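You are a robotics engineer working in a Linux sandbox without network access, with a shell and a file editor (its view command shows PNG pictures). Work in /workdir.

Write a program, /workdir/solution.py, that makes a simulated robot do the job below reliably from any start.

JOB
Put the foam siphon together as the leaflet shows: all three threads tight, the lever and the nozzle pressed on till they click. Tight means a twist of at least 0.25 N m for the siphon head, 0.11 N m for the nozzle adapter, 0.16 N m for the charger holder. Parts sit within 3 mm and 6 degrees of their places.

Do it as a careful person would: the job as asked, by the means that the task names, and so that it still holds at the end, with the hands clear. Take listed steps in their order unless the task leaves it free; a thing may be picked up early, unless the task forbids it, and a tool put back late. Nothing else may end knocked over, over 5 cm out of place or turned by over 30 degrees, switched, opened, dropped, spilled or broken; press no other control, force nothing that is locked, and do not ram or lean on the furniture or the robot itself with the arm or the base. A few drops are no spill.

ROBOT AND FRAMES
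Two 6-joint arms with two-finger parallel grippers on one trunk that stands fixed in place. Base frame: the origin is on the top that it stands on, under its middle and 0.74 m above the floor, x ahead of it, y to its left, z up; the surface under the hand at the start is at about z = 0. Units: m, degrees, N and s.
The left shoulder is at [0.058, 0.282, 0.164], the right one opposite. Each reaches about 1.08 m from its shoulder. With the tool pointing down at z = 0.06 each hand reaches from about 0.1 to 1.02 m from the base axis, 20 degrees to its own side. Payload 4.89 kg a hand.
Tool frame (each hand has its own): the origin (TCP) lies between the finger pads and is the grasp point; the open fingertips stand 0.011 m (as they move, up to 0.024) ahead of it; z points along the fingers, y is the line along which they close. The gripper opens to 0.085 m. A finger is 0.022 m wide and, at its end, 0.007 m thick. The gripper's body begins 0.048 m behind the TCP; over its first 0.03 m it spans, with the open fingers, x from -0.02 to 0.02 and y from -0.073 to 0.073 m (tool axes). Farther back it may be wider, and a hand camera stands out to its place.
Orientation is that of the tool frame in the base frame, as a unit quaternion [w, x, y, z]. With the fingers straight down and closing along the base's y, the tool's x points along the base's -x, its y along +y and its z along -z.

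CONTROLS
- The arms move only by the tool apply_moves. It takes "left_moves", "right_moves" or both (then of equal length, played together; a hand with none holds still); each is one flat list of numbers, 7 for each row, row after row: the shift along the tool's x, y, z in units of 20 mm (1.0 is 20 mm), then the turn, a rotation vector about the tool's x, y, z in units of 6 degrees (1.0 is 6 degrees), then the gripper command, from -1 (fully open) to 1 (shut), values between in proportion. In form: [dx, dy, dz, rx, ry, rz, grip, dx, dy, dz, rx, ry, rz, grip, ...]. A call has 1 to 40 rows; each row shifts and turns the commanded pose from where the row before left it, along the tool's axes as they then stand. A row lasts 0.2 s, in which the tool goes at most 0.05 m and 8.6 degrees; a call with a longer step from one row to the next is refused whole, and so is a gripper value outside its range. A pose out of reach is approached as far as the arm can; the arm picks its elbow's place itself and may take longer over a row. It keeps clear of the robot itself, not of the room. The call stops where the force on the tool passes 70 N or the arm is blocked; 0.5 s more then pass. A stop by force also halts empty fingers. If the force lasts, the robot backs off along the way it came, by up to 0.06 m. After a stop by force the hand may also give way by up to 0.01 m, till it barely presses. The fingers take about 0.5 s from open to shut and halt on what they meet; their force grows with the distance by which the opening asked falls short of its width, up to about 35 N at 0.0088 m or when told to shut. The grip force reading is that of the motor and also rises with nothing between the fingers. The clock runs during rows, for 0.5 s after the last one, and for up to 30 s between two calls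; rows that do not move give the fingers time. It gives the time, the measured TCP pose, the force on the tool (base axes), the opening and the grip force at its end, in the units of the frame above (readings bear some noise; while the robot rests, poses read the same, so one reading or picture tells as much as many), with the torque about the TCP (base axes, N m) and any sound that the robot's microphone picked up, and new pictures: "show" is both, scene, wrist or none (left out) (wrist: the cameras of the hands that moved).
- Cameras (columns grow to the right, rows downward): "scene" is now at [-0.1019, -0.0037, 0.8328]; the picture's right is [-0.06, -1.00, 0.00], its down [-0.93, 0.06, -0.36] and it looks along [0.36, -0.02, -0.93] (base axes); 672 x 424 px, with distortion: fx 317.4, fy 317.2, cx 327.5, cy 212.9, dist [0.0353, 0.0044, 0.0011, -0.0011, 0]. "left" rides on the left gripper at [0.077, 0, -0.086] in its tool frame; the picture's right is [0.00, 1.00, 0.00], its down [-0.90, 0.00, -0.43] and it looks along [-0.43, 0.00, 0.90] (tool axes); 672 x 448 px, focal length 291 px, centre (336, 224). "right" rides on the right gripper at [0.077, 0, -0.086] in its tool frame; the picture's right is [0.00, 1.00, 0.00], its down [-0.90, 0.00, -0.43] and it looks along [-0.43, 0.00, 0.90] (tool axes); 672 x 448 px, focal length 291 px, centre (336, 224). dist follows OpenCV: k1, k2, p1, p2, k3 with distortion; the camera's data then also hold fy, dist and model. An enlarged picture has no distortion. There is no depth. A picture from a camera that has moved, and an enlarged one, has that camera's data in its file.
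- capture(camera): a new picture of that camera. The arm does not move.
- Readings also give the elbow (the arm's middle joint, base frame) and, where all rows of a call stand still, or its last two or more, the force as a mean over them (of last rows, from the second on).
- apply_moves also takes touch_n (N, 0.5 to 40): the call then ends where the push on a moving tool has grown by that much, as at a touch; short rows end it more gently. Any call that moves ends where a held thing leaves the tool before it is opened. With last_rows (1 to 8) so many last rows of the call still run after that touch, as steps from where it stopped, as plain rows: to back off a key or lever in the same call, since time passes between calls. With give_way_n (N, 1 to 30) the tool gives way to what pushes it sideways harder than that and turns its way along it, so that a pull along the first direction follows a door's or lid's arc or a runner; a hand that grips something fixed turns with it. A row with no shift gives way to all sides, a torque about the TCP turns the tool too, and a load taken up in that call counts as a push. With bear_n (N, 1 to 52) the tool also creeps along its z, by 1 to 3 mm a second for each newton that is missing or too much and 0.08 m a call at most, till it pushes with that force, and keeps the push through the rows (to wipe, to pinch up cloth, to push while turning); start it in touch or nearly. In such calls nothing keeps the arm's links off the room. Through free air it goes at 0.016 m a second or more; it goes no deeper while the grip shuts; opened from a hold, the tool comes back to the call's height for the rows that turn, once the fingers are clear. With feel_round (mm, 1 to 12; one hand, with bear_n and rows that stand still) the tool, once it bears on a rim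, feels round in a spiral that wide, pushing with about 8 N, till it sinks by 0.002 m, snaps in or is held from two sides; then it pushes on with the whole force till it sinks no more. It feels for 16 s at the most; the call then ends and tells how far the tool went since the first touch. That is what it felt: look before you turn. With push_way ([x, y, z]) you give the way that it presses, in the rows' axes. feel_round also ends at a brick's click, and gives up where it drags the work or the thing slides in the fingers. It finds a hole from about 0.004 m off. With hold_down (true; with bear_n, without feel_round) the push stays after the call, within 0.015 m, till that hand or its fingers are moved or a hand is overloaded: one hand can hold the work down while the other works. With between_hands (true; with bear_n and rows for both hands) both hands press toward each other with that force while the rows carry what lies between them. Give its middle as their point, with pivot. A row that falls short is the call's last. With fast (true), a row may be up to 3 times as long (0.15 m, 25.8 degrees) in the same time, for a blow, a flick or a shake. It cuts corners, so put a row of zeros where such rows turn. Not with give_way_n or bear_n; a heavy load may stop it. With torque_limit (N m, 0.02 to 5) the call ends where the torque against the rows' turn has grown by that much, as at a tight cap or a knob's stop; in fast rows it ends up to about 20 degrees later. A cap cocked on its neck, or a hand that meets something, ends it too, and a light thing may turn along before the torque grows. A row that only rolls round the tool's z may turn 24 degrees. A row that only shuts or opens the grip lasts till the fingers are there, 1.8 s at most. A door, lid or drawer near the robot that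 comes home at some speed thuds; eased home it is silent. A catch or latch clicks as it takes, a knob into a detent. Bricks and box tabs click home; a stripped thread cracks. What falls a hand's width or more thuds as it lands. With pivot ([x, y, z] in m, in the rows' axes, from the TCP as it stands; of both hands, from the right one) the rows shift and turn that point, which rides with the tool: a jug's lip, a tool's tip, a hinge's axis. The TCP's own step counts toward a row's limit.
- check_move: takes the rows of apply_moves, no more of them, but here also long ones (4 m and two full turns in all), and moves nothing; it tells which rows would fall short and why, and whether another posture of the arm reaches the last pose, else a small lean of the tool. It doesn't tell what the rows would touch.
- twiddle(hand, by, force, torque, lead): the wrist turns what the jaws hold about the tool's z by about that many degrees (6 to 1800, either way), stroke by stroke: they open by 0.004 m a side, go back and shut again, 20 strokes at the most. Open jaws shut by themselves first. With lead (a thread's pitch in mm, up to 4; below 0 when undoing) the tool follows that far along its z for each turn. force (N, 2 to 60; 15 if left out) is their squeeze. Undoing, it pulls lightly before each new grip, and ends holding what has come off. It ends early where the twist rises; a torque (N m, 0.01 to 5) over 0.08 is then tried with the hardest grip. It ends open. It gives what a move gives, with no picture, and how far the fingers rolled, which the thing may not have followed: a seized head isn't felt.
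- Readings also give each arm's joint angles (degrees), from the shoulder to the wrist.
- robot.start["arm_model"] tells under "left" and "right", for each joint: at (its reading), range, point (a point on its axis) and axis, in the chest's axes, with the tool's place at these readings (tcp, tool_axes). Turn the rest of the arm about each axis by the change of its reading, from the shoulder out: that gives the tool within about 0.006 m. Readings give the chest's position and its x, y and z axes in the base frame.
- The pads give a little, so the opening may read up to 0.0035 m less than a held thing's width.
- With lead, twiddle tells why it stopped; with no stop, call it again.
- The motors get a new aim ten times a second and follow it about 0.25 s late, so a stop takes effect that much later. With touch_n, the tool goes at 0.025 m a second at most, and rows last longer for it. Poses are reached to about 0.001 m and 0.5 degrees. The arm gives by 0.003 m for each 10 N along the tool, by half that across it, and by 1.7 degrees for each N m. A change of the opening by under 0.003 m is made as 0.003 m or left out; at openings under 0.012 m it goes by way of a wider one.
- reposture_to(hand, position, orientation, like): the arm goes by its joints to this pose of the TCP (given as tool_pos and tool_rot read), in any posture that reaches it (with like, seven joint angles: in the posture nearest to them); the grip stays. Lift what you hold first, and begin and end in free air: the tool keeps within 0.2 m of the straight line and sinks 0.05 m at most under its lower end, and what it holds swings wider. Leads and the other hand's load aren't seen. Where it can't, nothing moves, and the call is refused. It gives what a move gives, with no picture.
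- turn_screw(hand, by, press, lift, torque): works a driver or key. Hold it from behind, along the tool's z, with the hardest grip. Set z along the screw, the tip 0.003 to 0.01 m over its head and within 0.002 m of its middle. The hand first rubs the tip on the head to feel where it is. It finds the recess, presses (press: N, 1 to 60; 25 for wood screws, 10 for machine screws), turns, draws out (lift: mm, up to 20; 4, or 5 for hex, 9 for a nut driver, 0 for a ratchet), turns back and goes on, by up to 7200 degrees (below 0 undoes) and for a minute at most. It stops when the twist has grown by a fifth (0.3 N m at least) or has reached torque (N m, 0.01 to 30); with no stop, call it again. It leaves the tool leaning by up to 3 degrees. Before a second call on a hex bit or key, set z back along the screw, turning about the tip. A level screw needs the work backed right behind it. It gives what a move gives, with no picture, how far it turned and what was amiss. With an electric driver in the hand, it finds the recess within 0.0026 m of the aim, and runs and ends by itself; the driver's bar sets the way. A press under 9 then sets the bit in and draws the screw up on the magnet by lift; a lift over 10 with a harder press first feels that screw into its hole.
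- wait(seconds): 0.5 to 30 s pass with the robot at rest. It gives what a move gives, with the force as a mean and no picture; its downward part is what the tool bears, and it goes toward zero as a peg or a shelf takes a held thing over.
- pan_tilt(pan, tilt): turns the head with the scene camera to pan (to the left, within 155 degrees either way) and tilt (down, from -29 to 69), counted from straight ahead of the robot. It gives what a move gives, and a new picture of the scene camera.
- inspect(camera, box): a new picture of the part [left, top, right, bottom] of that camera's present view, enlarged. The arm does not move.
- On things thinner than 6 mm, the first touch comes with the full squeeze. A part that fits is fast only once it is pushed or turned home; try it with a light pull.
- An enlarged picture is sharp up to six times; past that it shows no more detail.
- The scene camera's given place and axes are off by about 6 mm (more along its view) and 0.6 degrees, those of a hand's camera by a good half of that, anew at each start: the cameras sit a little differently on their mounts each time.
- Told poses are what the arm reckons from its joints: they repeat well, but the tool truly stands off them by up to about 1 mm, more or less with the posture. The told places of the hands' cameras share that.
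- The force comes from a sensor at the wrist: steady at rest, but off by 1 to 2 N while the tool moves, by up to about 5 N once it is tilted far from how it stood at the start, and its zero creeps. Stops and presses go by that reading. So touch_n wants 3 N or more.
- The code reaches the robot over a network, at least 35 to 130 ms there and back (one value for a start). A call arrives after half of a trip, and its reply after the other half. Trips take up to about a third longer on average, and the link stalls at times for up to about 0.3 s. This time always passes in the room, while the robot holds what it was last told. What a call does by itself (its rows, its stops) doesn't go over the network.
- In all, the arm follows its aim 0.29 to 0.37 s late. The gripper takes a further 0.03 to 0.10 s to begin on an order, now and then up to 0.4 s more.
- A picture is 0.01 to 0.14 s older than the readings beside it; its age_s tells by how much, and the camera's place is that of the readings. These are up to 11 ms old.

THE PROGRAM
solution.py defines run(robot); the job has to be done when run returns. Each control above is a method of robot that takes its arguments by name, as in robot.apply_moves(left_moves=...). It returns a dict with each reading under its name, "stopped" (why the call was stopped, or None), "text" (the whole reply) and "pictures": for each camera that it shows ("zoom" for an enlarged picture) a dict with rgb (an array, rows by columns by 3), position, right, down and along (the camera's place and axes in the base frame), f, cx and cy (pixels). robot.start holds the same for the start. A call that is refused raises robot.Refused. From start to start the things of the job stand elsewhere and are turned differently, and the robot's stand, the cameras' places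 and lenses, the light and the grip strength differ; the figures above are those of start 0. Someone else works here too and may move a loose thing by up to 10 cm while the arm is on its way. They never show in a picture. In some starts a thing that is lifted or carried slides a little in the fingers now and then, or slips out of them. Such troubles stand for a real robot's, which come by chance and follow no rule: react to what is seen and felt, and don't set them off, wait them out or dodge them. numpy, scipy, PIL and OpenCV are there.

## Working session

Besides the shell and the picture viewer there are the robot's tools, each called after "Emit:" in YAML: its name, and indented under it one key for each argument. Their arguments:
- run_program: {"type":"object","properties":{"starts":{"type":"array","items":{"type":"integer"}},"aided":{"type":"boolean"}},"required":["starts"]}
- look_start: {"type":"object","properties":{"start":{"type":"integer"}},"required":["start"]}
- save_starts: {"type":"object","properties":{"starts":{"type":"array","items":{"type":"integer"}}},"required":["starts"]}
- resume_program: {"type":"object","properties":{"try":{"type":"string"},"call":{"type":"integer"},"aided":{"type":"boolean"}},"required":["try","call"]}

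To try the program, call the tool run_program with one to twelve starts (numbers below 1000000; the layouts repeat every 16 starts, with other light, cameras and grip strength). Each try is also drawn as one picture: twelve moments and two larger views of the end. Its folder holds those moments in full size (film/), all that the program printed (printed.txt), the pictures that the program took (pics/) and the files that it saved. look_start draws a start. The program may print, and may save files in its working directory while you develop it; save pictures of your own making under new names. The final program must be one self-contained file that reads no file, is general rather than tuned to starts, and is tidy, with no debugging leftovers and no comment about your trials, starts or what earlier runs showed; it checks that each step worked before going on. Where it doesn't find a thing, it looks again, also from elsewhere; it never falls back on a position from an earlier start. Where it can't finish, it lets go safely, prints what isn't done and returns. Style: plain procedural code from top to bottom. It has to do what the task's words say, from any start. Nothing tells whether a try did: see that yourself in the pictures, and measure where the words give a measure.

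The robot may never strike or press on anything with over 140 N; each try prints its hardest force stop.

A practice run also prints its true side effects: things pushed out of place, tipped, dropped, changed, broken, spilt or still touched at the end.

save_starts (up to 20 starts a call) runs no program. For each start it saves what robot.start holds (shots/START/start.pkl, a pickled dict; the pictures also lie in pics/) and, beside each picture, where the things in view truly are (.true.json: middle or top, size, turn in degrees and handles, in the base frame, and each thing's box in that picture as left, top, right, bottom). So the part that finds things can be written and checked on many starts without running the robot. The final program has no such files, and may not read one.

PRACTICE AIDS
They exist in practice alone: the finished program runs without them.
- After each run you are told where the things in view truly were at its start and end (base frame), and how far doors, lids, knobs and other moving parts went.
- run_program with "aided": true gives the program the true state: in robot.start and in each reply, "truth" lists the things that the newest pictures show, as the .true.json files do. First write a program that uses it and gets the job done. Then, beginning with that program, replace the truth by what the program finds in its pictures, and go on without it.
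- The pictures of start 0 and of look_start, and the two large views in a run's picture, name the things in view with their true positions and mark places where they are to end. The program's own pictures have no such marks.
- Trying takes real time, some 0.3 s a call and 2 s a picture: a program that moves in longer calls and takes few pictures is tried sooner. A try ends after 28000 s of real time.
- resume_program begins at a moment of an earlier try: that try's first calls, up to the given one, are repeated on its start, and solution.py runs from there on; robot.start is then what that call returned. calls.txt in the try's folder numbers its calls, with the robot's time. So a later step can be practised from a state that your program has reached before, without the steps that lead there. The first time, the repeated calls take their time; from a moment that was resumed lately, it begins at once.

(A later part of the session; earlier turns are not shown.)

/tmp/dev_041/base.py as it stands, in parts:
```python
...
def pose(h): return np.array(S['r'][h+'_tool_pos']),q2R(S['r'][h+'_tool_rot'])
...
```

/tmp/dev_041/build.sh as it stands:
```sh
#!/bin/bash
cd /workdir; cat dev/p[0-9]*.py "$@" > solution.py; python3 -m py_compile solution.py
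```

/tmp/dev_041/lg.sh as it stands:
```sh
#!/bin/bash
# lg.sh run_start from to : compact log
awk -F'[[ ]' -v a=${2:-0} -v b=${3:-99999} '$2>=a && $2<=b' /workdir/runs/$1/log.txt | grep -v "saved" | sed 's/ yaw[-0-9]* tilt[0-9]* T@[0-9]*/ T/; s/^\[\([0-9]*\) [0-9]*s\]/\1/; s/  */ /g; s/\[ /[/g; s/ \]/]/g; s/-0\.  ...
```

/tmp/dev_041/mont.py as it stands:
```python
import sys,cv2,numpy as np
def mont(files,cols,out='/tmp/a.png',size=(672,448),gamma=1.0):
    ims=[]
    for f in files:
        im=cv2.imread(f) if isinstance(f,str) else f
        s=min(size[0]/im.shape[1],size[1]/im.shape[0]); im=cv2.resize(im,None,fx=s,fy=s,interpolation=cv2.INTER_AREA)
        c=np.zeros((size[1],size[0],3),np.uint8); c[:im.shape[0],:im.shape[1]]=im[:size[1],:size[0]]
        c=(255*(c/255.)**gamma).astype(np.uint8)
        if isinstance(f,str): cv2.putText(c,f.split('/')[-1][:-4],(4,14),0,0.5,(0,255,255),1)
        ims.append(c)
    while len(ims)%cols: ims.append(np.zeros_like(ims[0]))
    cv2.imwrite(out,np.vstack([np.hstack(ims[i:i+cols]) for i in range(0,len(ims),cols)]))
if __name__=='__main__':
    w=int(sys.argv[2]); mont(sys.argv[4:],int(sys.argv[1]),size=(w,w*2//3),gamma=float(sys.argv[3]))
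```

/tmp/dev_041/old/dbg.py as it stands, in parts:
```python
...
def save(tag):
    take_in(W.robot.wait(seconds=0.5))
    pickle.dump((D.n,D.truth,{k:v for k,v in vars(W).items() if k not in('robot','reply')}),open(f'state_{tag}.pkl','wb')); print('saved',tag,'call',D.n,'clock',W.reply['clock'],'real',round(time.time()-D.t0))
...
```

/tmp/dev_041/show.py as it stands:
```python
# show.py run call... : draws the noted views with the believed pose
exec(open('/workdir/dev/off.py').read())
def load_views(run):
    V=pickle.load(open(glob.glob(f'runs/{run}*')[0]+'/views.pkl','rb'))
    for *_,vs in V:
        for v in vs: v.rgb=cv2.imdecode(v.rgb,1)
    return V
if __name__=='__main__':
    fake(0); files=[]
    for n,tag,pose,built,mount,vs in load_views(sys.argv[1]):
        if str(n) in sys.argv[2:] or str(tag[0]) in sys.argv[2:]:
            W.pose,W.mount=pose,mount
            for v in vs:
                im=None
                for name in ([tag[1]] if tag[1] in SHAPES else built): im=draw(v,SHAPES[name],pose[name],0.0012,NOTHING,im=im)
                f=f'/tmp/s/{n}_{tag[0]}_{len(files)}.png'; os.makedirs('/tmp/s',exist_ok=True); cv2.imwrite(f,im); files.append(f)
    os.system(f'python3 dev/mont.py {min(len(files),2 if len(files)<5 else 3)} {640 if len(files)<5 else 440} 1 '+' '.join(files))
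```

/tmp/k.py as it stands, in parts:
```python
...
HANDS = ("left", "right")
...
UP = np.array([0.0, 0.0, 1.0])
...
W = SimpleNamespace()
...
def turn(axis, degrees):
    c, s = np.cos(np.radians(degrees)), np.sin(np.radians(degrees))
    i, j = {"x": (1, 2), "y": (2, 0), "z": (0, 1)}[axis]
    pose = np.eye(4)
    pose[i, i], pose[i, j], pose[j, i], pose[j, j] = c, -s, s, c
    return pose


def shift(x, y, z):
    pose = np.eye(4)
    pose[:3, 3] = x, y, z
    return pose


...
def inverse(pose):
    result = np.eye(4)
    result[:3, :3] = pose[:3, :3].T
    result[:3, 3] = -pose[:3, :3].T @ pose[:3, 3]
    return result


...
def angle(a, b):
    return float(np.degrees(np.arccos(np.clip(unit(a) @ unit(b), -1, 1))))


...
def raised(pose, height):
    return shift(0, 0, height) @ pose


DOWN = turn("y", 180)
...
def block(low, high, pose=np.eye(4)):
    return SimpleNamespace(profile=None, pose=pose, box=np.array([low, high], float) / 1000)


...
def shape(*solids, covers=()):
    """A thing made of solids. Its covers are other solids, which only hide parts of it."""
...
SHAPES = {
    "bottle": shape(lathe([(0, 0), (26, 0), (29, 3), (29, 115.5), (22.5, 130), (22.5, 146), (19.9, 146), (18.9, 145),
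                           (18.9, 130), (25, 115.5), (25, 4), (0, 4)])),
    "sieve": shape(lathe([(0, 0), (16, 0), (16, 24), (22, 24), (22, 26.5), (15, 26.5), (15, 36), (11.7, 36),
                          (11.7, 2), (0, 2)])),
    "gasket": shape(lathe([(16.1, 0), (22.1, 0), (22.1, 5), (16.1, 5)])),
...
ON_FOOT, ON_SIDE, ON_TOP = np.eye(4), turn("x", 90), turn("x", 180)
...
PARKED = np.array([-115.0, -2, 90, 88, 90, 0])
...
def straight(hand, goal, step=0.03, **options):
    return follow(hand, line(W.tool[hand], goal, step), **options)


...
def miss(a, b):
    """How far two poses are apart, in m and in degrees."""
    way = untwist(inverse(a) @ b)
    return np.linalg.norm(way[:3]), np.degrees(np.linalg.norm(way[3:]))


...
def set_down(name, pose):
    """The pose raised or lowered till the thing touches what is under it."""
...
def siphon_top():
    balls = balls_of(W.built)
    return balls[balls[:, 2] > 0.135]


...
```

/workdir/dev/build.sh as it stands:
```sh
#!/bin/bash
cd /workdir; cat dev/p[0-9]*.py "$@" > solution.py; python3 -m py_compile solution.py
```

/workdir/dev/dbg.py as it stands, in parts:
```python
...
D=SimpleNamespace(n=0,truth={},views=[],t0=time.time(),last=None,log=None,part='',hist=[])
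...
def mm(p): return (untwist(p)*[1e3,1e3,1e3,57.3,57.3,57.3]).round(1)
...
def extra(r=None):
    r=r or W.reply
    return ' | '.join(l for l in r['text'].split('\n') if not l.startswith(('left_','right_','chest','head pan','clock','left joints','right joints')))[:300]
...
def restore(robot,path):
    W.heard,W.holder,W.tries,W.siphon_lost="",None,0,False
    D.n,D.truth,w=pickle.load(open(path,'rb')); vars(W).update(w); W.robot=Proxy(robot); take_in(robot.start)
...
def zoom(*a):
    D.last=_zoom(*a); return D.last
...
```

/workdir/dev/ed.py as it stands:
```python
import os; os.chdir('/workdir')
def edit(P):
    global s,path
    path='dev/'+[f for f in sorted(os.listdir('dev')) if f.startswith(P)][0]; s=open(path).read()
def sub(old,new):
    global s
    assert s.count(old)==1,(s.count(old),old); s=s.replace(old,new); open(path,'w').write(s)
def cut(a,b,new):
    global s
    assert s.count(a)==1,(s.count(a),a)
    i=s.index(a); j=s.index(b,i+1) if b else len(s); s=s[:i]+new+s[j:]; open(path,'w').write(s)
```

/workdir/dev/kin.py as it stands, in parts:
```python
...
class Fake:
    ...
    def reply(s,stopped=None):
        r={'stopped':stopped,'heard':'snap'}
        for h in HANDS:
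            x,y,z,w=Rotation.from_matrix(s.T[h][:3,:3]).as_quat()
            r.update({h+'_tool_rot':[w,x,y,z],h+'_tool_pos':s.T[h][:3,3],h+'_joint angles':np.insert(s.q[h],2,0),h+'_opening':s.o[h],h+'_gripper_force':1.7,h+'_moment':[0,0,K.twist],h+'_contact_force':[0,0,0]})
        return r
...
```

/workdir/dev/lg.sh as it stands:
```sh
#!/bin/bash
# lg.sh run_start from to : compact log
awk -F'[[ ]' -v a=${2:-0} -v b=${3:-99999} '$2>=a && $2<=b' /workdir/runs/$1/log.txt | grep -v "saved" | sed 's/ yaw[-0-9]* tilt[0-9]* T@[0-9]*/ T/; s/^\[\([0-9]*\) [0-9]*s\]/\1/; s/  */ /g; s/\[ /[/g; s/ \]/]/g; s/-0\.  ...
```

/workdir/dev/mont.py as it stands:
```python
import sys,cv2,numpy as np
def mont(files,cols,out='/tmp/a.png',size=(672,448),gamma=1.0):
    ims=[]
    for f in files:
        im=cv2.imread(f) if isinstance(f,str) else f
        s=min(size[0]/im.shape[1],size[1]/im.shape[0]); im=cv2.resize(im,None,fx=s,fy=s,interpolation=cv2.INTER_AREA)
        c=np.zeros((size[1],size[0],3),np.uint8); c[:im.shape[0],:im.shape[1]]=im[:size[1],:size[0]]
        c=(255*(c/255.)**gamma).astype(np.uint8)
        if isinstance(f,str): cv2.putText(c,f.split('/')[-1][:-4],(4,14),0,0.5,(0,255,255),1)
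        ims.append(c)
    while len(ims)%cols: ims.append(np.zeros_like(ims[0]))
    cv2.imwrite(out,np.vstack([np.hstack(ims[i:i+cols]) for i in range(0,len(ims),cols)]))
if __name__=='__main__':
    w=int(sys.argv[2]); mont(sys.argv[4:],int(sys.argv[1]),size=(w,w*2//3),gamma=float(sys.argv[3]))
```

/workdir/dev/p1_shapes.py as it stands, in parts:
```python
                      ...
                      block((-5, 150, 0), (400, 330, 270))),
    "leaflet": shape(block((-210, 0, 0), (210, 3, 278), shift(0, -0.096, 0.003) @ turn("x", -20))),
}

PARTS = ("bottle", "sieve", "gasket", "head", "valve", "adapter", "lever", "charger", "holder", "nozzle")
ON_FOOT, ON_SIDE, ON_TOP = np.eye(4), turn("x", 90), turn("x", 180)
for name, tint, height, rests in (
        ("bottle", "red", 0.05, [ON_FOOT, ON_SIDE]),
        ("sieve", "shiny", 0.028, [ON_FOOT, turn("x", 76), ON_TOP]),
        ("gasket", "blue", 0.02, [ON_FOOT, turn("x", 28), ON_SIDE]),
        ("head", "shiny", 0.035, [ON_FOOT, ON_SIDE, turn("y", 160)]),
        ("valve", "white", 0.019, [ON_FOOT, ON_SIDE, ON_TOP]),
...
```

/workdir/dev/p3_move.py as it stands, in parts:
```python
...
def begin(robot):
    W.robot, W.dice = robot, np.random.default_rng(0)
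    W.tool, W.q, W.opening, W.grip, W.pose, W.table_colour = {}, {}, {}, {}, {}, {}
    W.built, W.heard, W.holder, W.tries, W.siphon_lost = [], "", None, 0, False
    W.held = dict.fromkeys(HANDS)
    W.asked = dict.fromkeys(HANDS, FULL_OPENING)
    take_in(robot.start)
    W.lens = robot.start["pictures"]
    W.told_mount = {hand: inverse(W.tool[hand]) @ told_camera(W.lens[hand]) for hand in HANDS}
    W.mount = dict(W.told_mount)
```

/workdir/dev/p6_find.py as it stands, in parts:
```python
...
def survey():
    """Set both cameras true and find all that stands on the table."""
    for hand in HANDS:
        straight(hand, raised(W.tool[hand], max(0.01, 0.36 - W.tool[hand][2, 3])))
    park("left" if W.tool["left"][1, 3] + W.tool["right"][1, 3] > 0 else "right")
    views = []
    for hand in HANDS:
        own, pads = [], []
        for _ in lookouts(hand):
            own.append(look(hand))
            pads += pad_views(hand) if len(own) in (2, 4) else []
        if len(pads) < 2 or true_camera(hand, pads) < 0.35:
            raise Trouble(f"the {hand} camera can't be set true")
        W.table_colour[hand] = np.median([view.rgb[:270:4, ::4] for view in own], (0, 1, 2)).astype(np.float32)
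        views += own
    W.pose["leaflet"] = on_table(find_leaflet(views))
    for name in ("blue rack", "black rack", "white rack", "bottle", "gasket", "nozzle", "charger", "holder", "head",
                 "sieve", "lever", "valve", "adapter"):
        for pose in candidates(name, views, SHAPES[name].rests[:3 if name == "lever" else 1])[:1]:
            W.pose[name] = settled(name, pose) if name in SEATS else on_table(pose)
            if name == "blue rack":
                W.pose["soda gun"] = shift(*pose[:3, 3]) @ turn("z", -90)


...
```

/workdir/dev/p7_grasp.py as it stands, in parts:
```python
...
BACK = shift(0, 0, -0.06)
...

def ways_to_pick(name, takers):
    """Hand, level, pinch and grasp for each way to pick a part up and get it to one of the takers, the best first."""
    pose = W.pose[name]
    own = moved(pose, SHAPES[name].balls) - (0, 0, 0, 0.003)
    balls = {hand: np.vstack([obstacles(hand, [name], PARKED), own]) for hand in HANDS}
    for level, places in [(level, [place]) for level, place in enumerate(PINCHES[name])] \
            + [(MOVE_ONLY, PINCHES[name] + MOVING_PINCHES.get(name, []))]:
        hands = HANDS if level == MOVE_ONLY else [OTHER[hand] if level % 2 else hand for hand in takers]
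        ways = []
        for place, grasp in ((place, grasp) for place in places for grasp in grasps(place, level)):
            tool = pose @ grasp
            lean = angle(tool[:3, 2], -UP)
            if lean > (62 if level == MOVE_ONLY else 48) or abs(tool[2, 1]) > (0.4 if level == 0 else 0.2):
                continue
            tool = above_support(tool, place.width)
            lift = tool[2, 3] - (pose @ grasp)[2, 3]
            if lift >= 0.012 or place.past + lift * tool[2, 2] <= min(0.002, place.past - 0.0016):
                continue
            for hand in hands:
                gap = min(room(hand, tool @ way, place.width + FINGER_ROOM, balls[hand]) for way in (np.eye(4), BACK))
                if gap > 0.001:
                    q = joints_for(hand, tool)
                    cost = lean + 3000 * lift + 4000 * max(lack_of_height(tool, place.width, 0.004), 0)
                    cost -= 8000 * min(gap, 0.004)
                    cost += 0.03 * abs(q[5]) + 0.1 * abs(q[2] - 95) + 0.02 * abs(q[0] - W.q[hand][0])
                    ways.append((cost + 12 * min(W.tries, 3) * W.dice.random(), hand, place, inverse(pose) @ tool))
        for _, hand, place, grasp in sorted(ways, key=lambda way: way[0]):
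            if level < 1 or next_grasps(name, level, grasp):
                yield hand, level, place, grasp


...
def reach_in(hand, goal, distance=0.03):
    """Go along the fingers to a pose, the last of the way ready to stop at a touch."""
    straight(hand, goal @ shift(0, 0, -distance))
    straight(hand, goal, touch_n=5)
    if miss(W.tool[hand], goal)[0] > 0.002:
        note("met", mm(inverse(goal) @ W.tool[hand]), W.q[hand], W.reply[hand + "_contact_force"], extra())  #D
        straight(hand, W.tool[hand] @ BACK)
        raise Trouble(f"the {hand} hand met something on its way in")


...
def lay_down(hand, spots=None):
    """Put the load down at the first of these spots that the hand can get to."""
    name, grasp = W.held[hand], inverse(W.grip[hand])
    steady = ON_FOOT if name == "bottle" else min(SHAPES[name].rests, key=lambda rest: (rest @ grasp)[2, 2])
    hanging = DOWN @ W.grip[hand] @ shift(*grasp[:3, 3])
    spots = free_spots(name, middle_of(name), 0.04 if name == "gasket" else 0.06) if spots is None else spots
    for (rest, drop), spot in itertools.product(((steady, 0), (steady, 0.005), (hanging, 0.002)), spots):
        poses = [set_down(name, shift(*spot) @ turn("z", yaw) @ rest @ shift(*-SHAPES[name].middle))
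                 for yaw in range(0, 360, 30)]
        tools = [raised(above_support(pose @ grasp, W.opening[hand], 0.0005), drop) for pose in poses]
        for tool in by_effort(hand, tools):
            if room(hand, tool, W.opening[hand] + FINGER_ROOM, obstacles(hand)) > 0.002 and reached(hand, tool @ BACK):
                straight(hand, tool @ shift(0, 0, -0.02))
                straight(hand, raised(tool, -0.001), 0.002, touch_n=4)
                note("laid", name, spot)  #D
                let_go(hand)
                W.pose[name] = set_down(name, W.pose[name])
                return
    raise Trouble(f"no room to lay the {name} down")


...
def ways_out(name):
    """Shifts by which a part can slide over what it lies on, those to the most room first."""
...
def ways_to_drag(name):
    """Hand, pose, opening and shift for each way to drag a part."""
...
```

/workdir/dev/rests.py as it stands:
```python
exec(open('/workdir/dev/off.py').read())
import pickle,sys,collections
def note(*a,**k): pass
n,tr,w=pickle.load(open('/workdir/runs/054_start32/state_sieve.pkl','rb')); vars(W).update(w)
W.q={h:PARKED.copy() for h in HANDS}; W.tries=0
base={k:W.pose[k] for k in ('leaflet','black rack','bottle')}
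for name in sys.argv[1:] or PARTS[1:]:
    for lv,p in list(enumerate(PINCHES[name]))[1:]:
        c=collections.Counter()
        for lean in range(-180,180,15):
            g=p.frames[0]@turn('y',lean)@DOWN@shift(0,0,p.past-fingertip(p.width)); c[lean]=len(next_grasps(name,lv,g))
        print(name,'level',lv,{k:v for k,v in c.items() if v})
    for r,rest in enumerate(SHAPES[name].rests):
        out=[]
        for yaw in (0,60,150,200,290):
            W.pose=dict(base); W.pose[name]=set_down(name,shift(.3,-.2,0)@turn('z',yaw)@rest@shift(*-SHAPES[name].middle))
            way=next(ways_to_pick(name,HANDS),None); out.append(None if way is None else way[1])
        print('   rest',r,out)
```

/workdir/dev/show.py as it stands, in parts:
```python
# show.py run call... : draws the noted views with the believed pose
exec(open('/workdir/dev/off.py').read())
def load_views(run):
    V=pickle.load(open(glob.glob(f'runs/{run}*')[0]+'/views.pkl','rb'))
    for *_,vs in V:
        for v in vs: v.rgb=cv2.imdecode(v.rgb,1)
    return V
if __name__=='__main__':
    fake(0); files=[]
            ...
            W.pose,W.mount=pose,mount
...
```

```bash
cd /workdir; export OMP_NUM_THREADS=1; cat > /tmp/e.py <<'EOF'
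exec(open('/workdir/dev/ed.py').read())
edit('p1')
sub('''turn("x", -20))),
}''','''turn("x", -20))),
    "leaflet's prop": shape(block((-220, 0, 0), (220, 100, 270))),
}''')
sub('''turn("x", 90), turn("x", 180)
''','''turn("x", 90), turn("x", 180)
TOPPLED_HEAD = [turn("y", tilt) @ turn("z", spin) for tilt, spin in
                ((90, 0), (90, 90), (90, 180), (90, 270), (135, -115), (121, 79), (144, 121), (162, 173))]
''')
sub('''[ON_FOOT, ON_SIDE, turn("y", 160)]''','''[ON_FOOT, *TOPPLED_HEAD]''')
sub('''[ON_FOOT, turn("x", 76), ON_TOP]''','''[ON_FOOT, turn("x", 76), turn("x", 126), ON_TOP]''')
edit('p6')
sub('''    W.pose["leaflet"] = on_table''','''    W.pose["leaflet"] = W.pose["leaflet's prop"] = on_table''')
edit('p3')
sub('''    W.built, W.heard, W.holder, W.tries, W.siphon_lost = [], "", None, 0, False
''','''    W.built, W.blocked, W.heard, W.holder, W.tries, W.siphon_lost = [], [], "", None, 0, False
''')
edit('p7')
sub('''def ways_to_pick(name, takers):''','''def was_blocked(tool):
    """Whether the fingers have met something before, on their way to much the same pose."""
    return any(miss(tool, pose)[0] < 0.012 and angle(tool[:3, 2], pose[:3, 2]) < 20
               and abs(tool[:3, 1] @ pose[:3, 1]) > 0.85 for pose in W.blocked)


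def ways_to_pick(name, takers):''')
sub('''place.past - 0.0016):
                continue''','''place.past - 0.0016) or was_blocked(tool):
                continue''')
sub('''                    cost -= 8000 * min(gap, 0.004)
''','''                    cost += 2 * angle(grasp[:3, 2], -UP) * (name == "bottle") - 8000 * min(gap, 0.004)
''')
sub('''"[:3, 3]:"''' if False else '''W.q[hand], W.reply[hand + "_contact_force"], extra())  #D
''','''W.q[hand], W.reply[hand + "_contact_force"], extra())  #D
        W.blocked.append(goal)
''')
sub('''    hanging = DOWN @ W.grip[hand] @ shift(*grasp[:3, 3])
''','''    hanging = DOWN @ W.grip[hand] @ shift(*grasp[:3, 3])
''')
EOF
python3 /tmp/e.py; sed -i 's/W.heard,W.holder,W.tries,W.siphon_lost="",None,0,False/W.heard,W.holder,W.tries,W.siphon_lost,W.blocked="",None,0,False,[]/' dev/dbg.py; sed -i 's/W.tries=0$/W.tries=0; W.blocked=[]/' dev/rests.py; python3 dev/rests.py head sieve | grep rest | tr '\n' ' '; echo
cat > /tmp/s.py <<'EOF'
exec(open('/workdir/dev/off.py').read())
def note(*a,**k): pass
n,tr,w=pickle.load(open('runs/058_start59/state_adapter.pkl','rb')); vars(W).update(w); W.blocked=[]; W.tries=1
W.pose["leaflet's prop"]=W.pose['leaflet']; W.q={h:PARKED.copy() for h in HANDS}
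print({k:v[:2,3].round(2) for k,v in W.pose.items() if k in('soda gun','leaflet','blue rack')})
name='adapter'
for x in (.635,.61,.58):
  for yaw in (-41,49,0,90):
    W.pose[name]=set_down(name,shift(x,-.236,0)@turn('z',yaw+90)@ON_SIDE@shift(*-SHAPES[name].middle))
    print(x,yaw,'picks',len(list(ways_to_pick(name,HANDS))),'drags',len(list(itertools.islice(ways_to_drag(name),6))),'outs',len(ways_out(name)))
EOF
python3 /tmp/s.py; W=150 dev/lg.sh 058_start59 472 660 | grep 'close\|drag' | head -8;  W=150 dev/lg.sh 058_start53 56 150 | grep 'way\|laid\|close' | head
```

```text
   rest 0 [0, 0, 0, 0, 0]    rest 1 [1, 1, 1, 1, 1]    rest 2 [1, 1, 1, 1, 1]    rest 3 [1, 1, 1, 1, 1]    rest 4 [1, 1, 1, 1, 1]    rest 5 [1, 1, 1, 1, 1]    rest 6 [1, 1, 1, 1, 1]    rest 7 [1, 1, 1, 1, 1]    rest 8 [1, 1, 1, 1, 1]    rest 0 [0, 0, 0, 0, 0]    rest 1 [1, 1, 1, 1, 1]    rest 2 [1, 1, 1, 1, 1]    rest 3 [1, 1, 1, 1, 1] 
{'leaflet': array([0.58, 0.05]), 'blue rack': array([ 0.28, -0.43]), 'soda gun': array([ 0.28, -0.43])}
0.635 -41 picks 0 drags 0 outs 63
0.635 49 picks 0 drags 0 outs 62
0.635 0 picks 0 drags 0 outs 64
0.635 90 picks 0 drags 0 outs 63
0.61 -41 picks 0 drags 0 outs 63
0.61 49 picks 0 drags 1 outs 63
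0.61 0 picks 0 drags 0 outs 64
0.61 90 picks 0 drags 0 outs 64
0.58 -41 picks 0 drags 6 outs 67
0.58 49 picks 0 drags 6 outs 66
0.58 0 picks 0 drags 6 outs 67
0.58 90 picks 0 drags 6 outs 66
480 close adapter 0.25 [487.3 -173.7 11.9] T[606 -236 11] yaw58 tilt90
488 close adapter 0.0 [487.3 -173.7 11.9] T[606 -236 11] yaw58 tilt90
507 close adapter 0.8 [605.3 -236.9 12.3] T[606 -236 11] yaw58 tilt90
527 close adapter 0.8 [605.3 -236.9 10.4] T[606 -236 11] yaw58 tilt90
546 close adapter 0.76 [605.5 -236.9 10.4] T[606 -236 11] yaw58 tilt90
564 close adapter 0.79 [605.4 -237.2 10.4] T[606 -236 11] yaw58 tilt90
583 close adapter 0.81 [605.3 -237.1 10.4] T[606 -236 11] yaw58 tilt90
602 close adapter 0.79 [605.7 -236.9 10.4] T[606 -236 11] yaw58 tilt90
64 close bottle 0.31 [397.6 -92.4 67.1] T[398 -163 29] yaw16 tilt90
72 close bottle 0.26 [397.6 -92.4 67.1] T[398 -163 29] yaw16 tilt90
88 close bottle 0.78 [398.1 -162.9 29] T[398 -163 29] yaw16 tilt90
92 close bottle 0.74 [398.3 -162.8 28.2] T[398 -163 29] yaw16 tilt90
92 way left -1 4 58
103 laid bottle [0.34 0.02 0]
113 close bottle 0.82 [337.1 21.8 32.2] T[337 21 32] yaw31 tilt94
121 close bottle 0.83 [337.1 21.9 32.2] T[337 21 32] yaw31 tilt94
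128 close bottle 0.82 [337.7 21.5 31.5] T[337 21 32] yaw31 tilt94
128 way left -1 6 58
```

```bash
cd /workdir
W=150 dev/lg.sh 058_start58 160 190 | sed 's/ yaw[-0-9]* tilt0//g' | tail -8; python3 dev/show.py 058_start58 213 >/dev/null; python3 -c "
from PIL import Image
im=Image.open('/tmp/a.png'); print(im.size); im.crop((0,0,im.width,min(im.height,430))).resize((900,int(900*min(im.height,430)/im.width))).save('/tmp/b.png')"
```

```text
165 plan gasket right 40 False
167 siphon 1 0.57 [0.4 -0.4 0 0.2 0.2 0] [360.2 -160.1 73] T[359 -160 73]
171 siphon 2 0.51 [-0.6 0.3 1.3 0.2 -0.1 0] [359.6 -159.8 73] T[359 -160 73]
172 load gasket 0.73 0.75 [-0.4 0.2 0.4 0.7 -1 2] [398.8 -153.8 210] T[398 -154 210] yaw-170 tilt179
176 in gasket [0.2 -0.9 36.9 0 0 0.1]
179 T@179[360 -160 157] T[360 -160 140]
184 squared 0.0448 0.4
190 squared 0.0448 0.8
(1280, 852)
```

View /tmp/b.png

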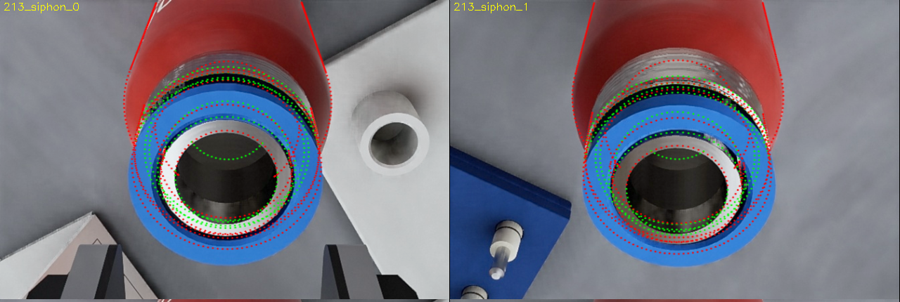

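```bash
cd /workdir; sed -n '196,207p' runs/058_start58/calls.txt | tr '\n' ';'; cat > dev/t1.py <<'EOF'
def run1(robot):
    restore(robot,'/workdir/runs/058_start58/state_gasket.pkl'); D.n=206
    W.asked=dict(W.opening); hand='right'; top=W.tool[hand].copy(); pose=top@inverse(BACK)
    for force in (5,10,18,28):
        straight(hand, raised(pose, 0.028))
        straight(hand, raised(pose, 0.010), 0.002, touch_n=force)
        a=mm(inverse(pose) @ W.tool[hand])[2],W.reply[hand + "_contact_force"]
        straight(hand,top); zoom(hand,siphon_top(),.02)
        print(force,a,tr('gasket'),tr('bottle'))
EOF
dev/build.sh dev/dbg.py dev/t1.py
```

```text
196 460.7 s apply_moves;197 462.0 s apply_moves;198 463.5 s apply_moves;199 464.7 s apply_moves;200 466.2 s apply_moves;201 468.3 s apply_moves;202 469.8 s apply_moves;203 470.9 s apply_moves;204 475.8 s apply_moves;205 477.2 s apply_moves;206 479.2 s apply_moves;207 480.7 s apply_moves;
```

Emit:
resume_program:
  try: "058_start58"
  call: 206
  aided: true

```text
start 58: the program ran to its end; ended at 496 s after 16 calls; force stops 4, the hardest at 74 N; side effects: none; picture: runs/059_start58/film.png
truly, at the start (base frame, m): siphon bottle middle [0.024, 0.172, 0.073], turned 8.0 degrees; infusion sieve middle [0.128, 0.158, 0.018], turned -9.0 degrees; head gasket middle [0.24, 0.25, 0.023], turned 90.0 degrees; piston valve middle [0.389, 0.448, 0.012], turned 71.0 degrees; gas charger middle [0.396, 0.058, 0.033], turned 27.0 degrees; siphon head middle [0.246, 0.149, 0.028], turned 82.0 degrees; nozzle adapter middle [0.351, 0.05, 0.018], turned 168.0 degrees; siphon lever middle [0.37, 0.129, 0.008], turned 35.0 degrees; charger holder middle [0.11, 0.078, 0.015], turned -83.0 degrees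; foam nozzle middle [0.106, 0.217, 0.008], turned -153.0 degrees; siphon leaflet middle [0.56, 0.102, 0.133], turned -90.0 degrees; charger rack middle [0.28, -0.035, 0.019], turned -90.0 degrees; sieve rack middle [0.28, 0.295, 0.017], turned -90.0 degrees
truly, at the end (base frame, m): siphon bottle middle [0.36, -0.159, 0.073], turned 27.0 degrees; infusion sieve middle [0.36, -0.161, 0.14], turned -48.0 degrees; head gasket middle [0.36, -0.161, 0.151], turned -171.0 degrees; piston valve middle [0.389, 0.448, 0.012], turned 71.0 degrees; gas charger middle [0.396, 0.058, 0.033], turned 27.0 degrees; siphon head middle [0.246, 0.149, 0.028], turned 82.0 degrees; nozzle adapter middle [0.351, 0.05, 0.018], turned 168.0 degrees; siphon lever middle [0.37, 0.129, 0.008], turned 35.0 degrees; charger holder middle [0.11, 0.078, 0.015], turned -83.0 degrees; foam nozzle middle [0.073, 0.223, 0.008], turned 127.0 degrees; gun valve middle [0.347, -0.301, 0.029], turned 90.0 degrees; gun valve middle [0.302, -0.301, 0.029], turned 90.0 degrees; charger rack middle [0.28, -0.035, 0.019], turned -90.0 degrees; gun valve middle [0.257, -0.301, 0.029], turned 90.0 degrees; gun valve middle [0.347, -0.349, 0.029], turned 90.0 degrees; valve rack middle [0.28, -0.325, 0.008], turned -90.0 degrees
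5 (np.float64(-54.0), [-1.0, 0.7, 8.2]) T@210[ 359 -159  151] yaw-170 tilt180 T@210[ 360 -160   73] yaw27 tilt0
10 (np.float64(-53.7), [0.6, 0.6, 6.0]) T@214[ 359 -160  151] yaw-171 tilt180 T@214[ 360 -159   73] yaw27 tilt0
18 (np.float64(-54.3), [-0.7, 0.4, 7.5]) T@218[ 361 -160  151] yaw-171 tilt180 T@218[ 360 -159   73] yaw27 tilt0
28 (np.float64(-53.9), [-0.1, 0.4, 6.9]) T@222[ 360 -161  151] yaw-171 tilt180 T@222[ 360 -159   73] yaw27 tilt0
calls 222 real 249
```

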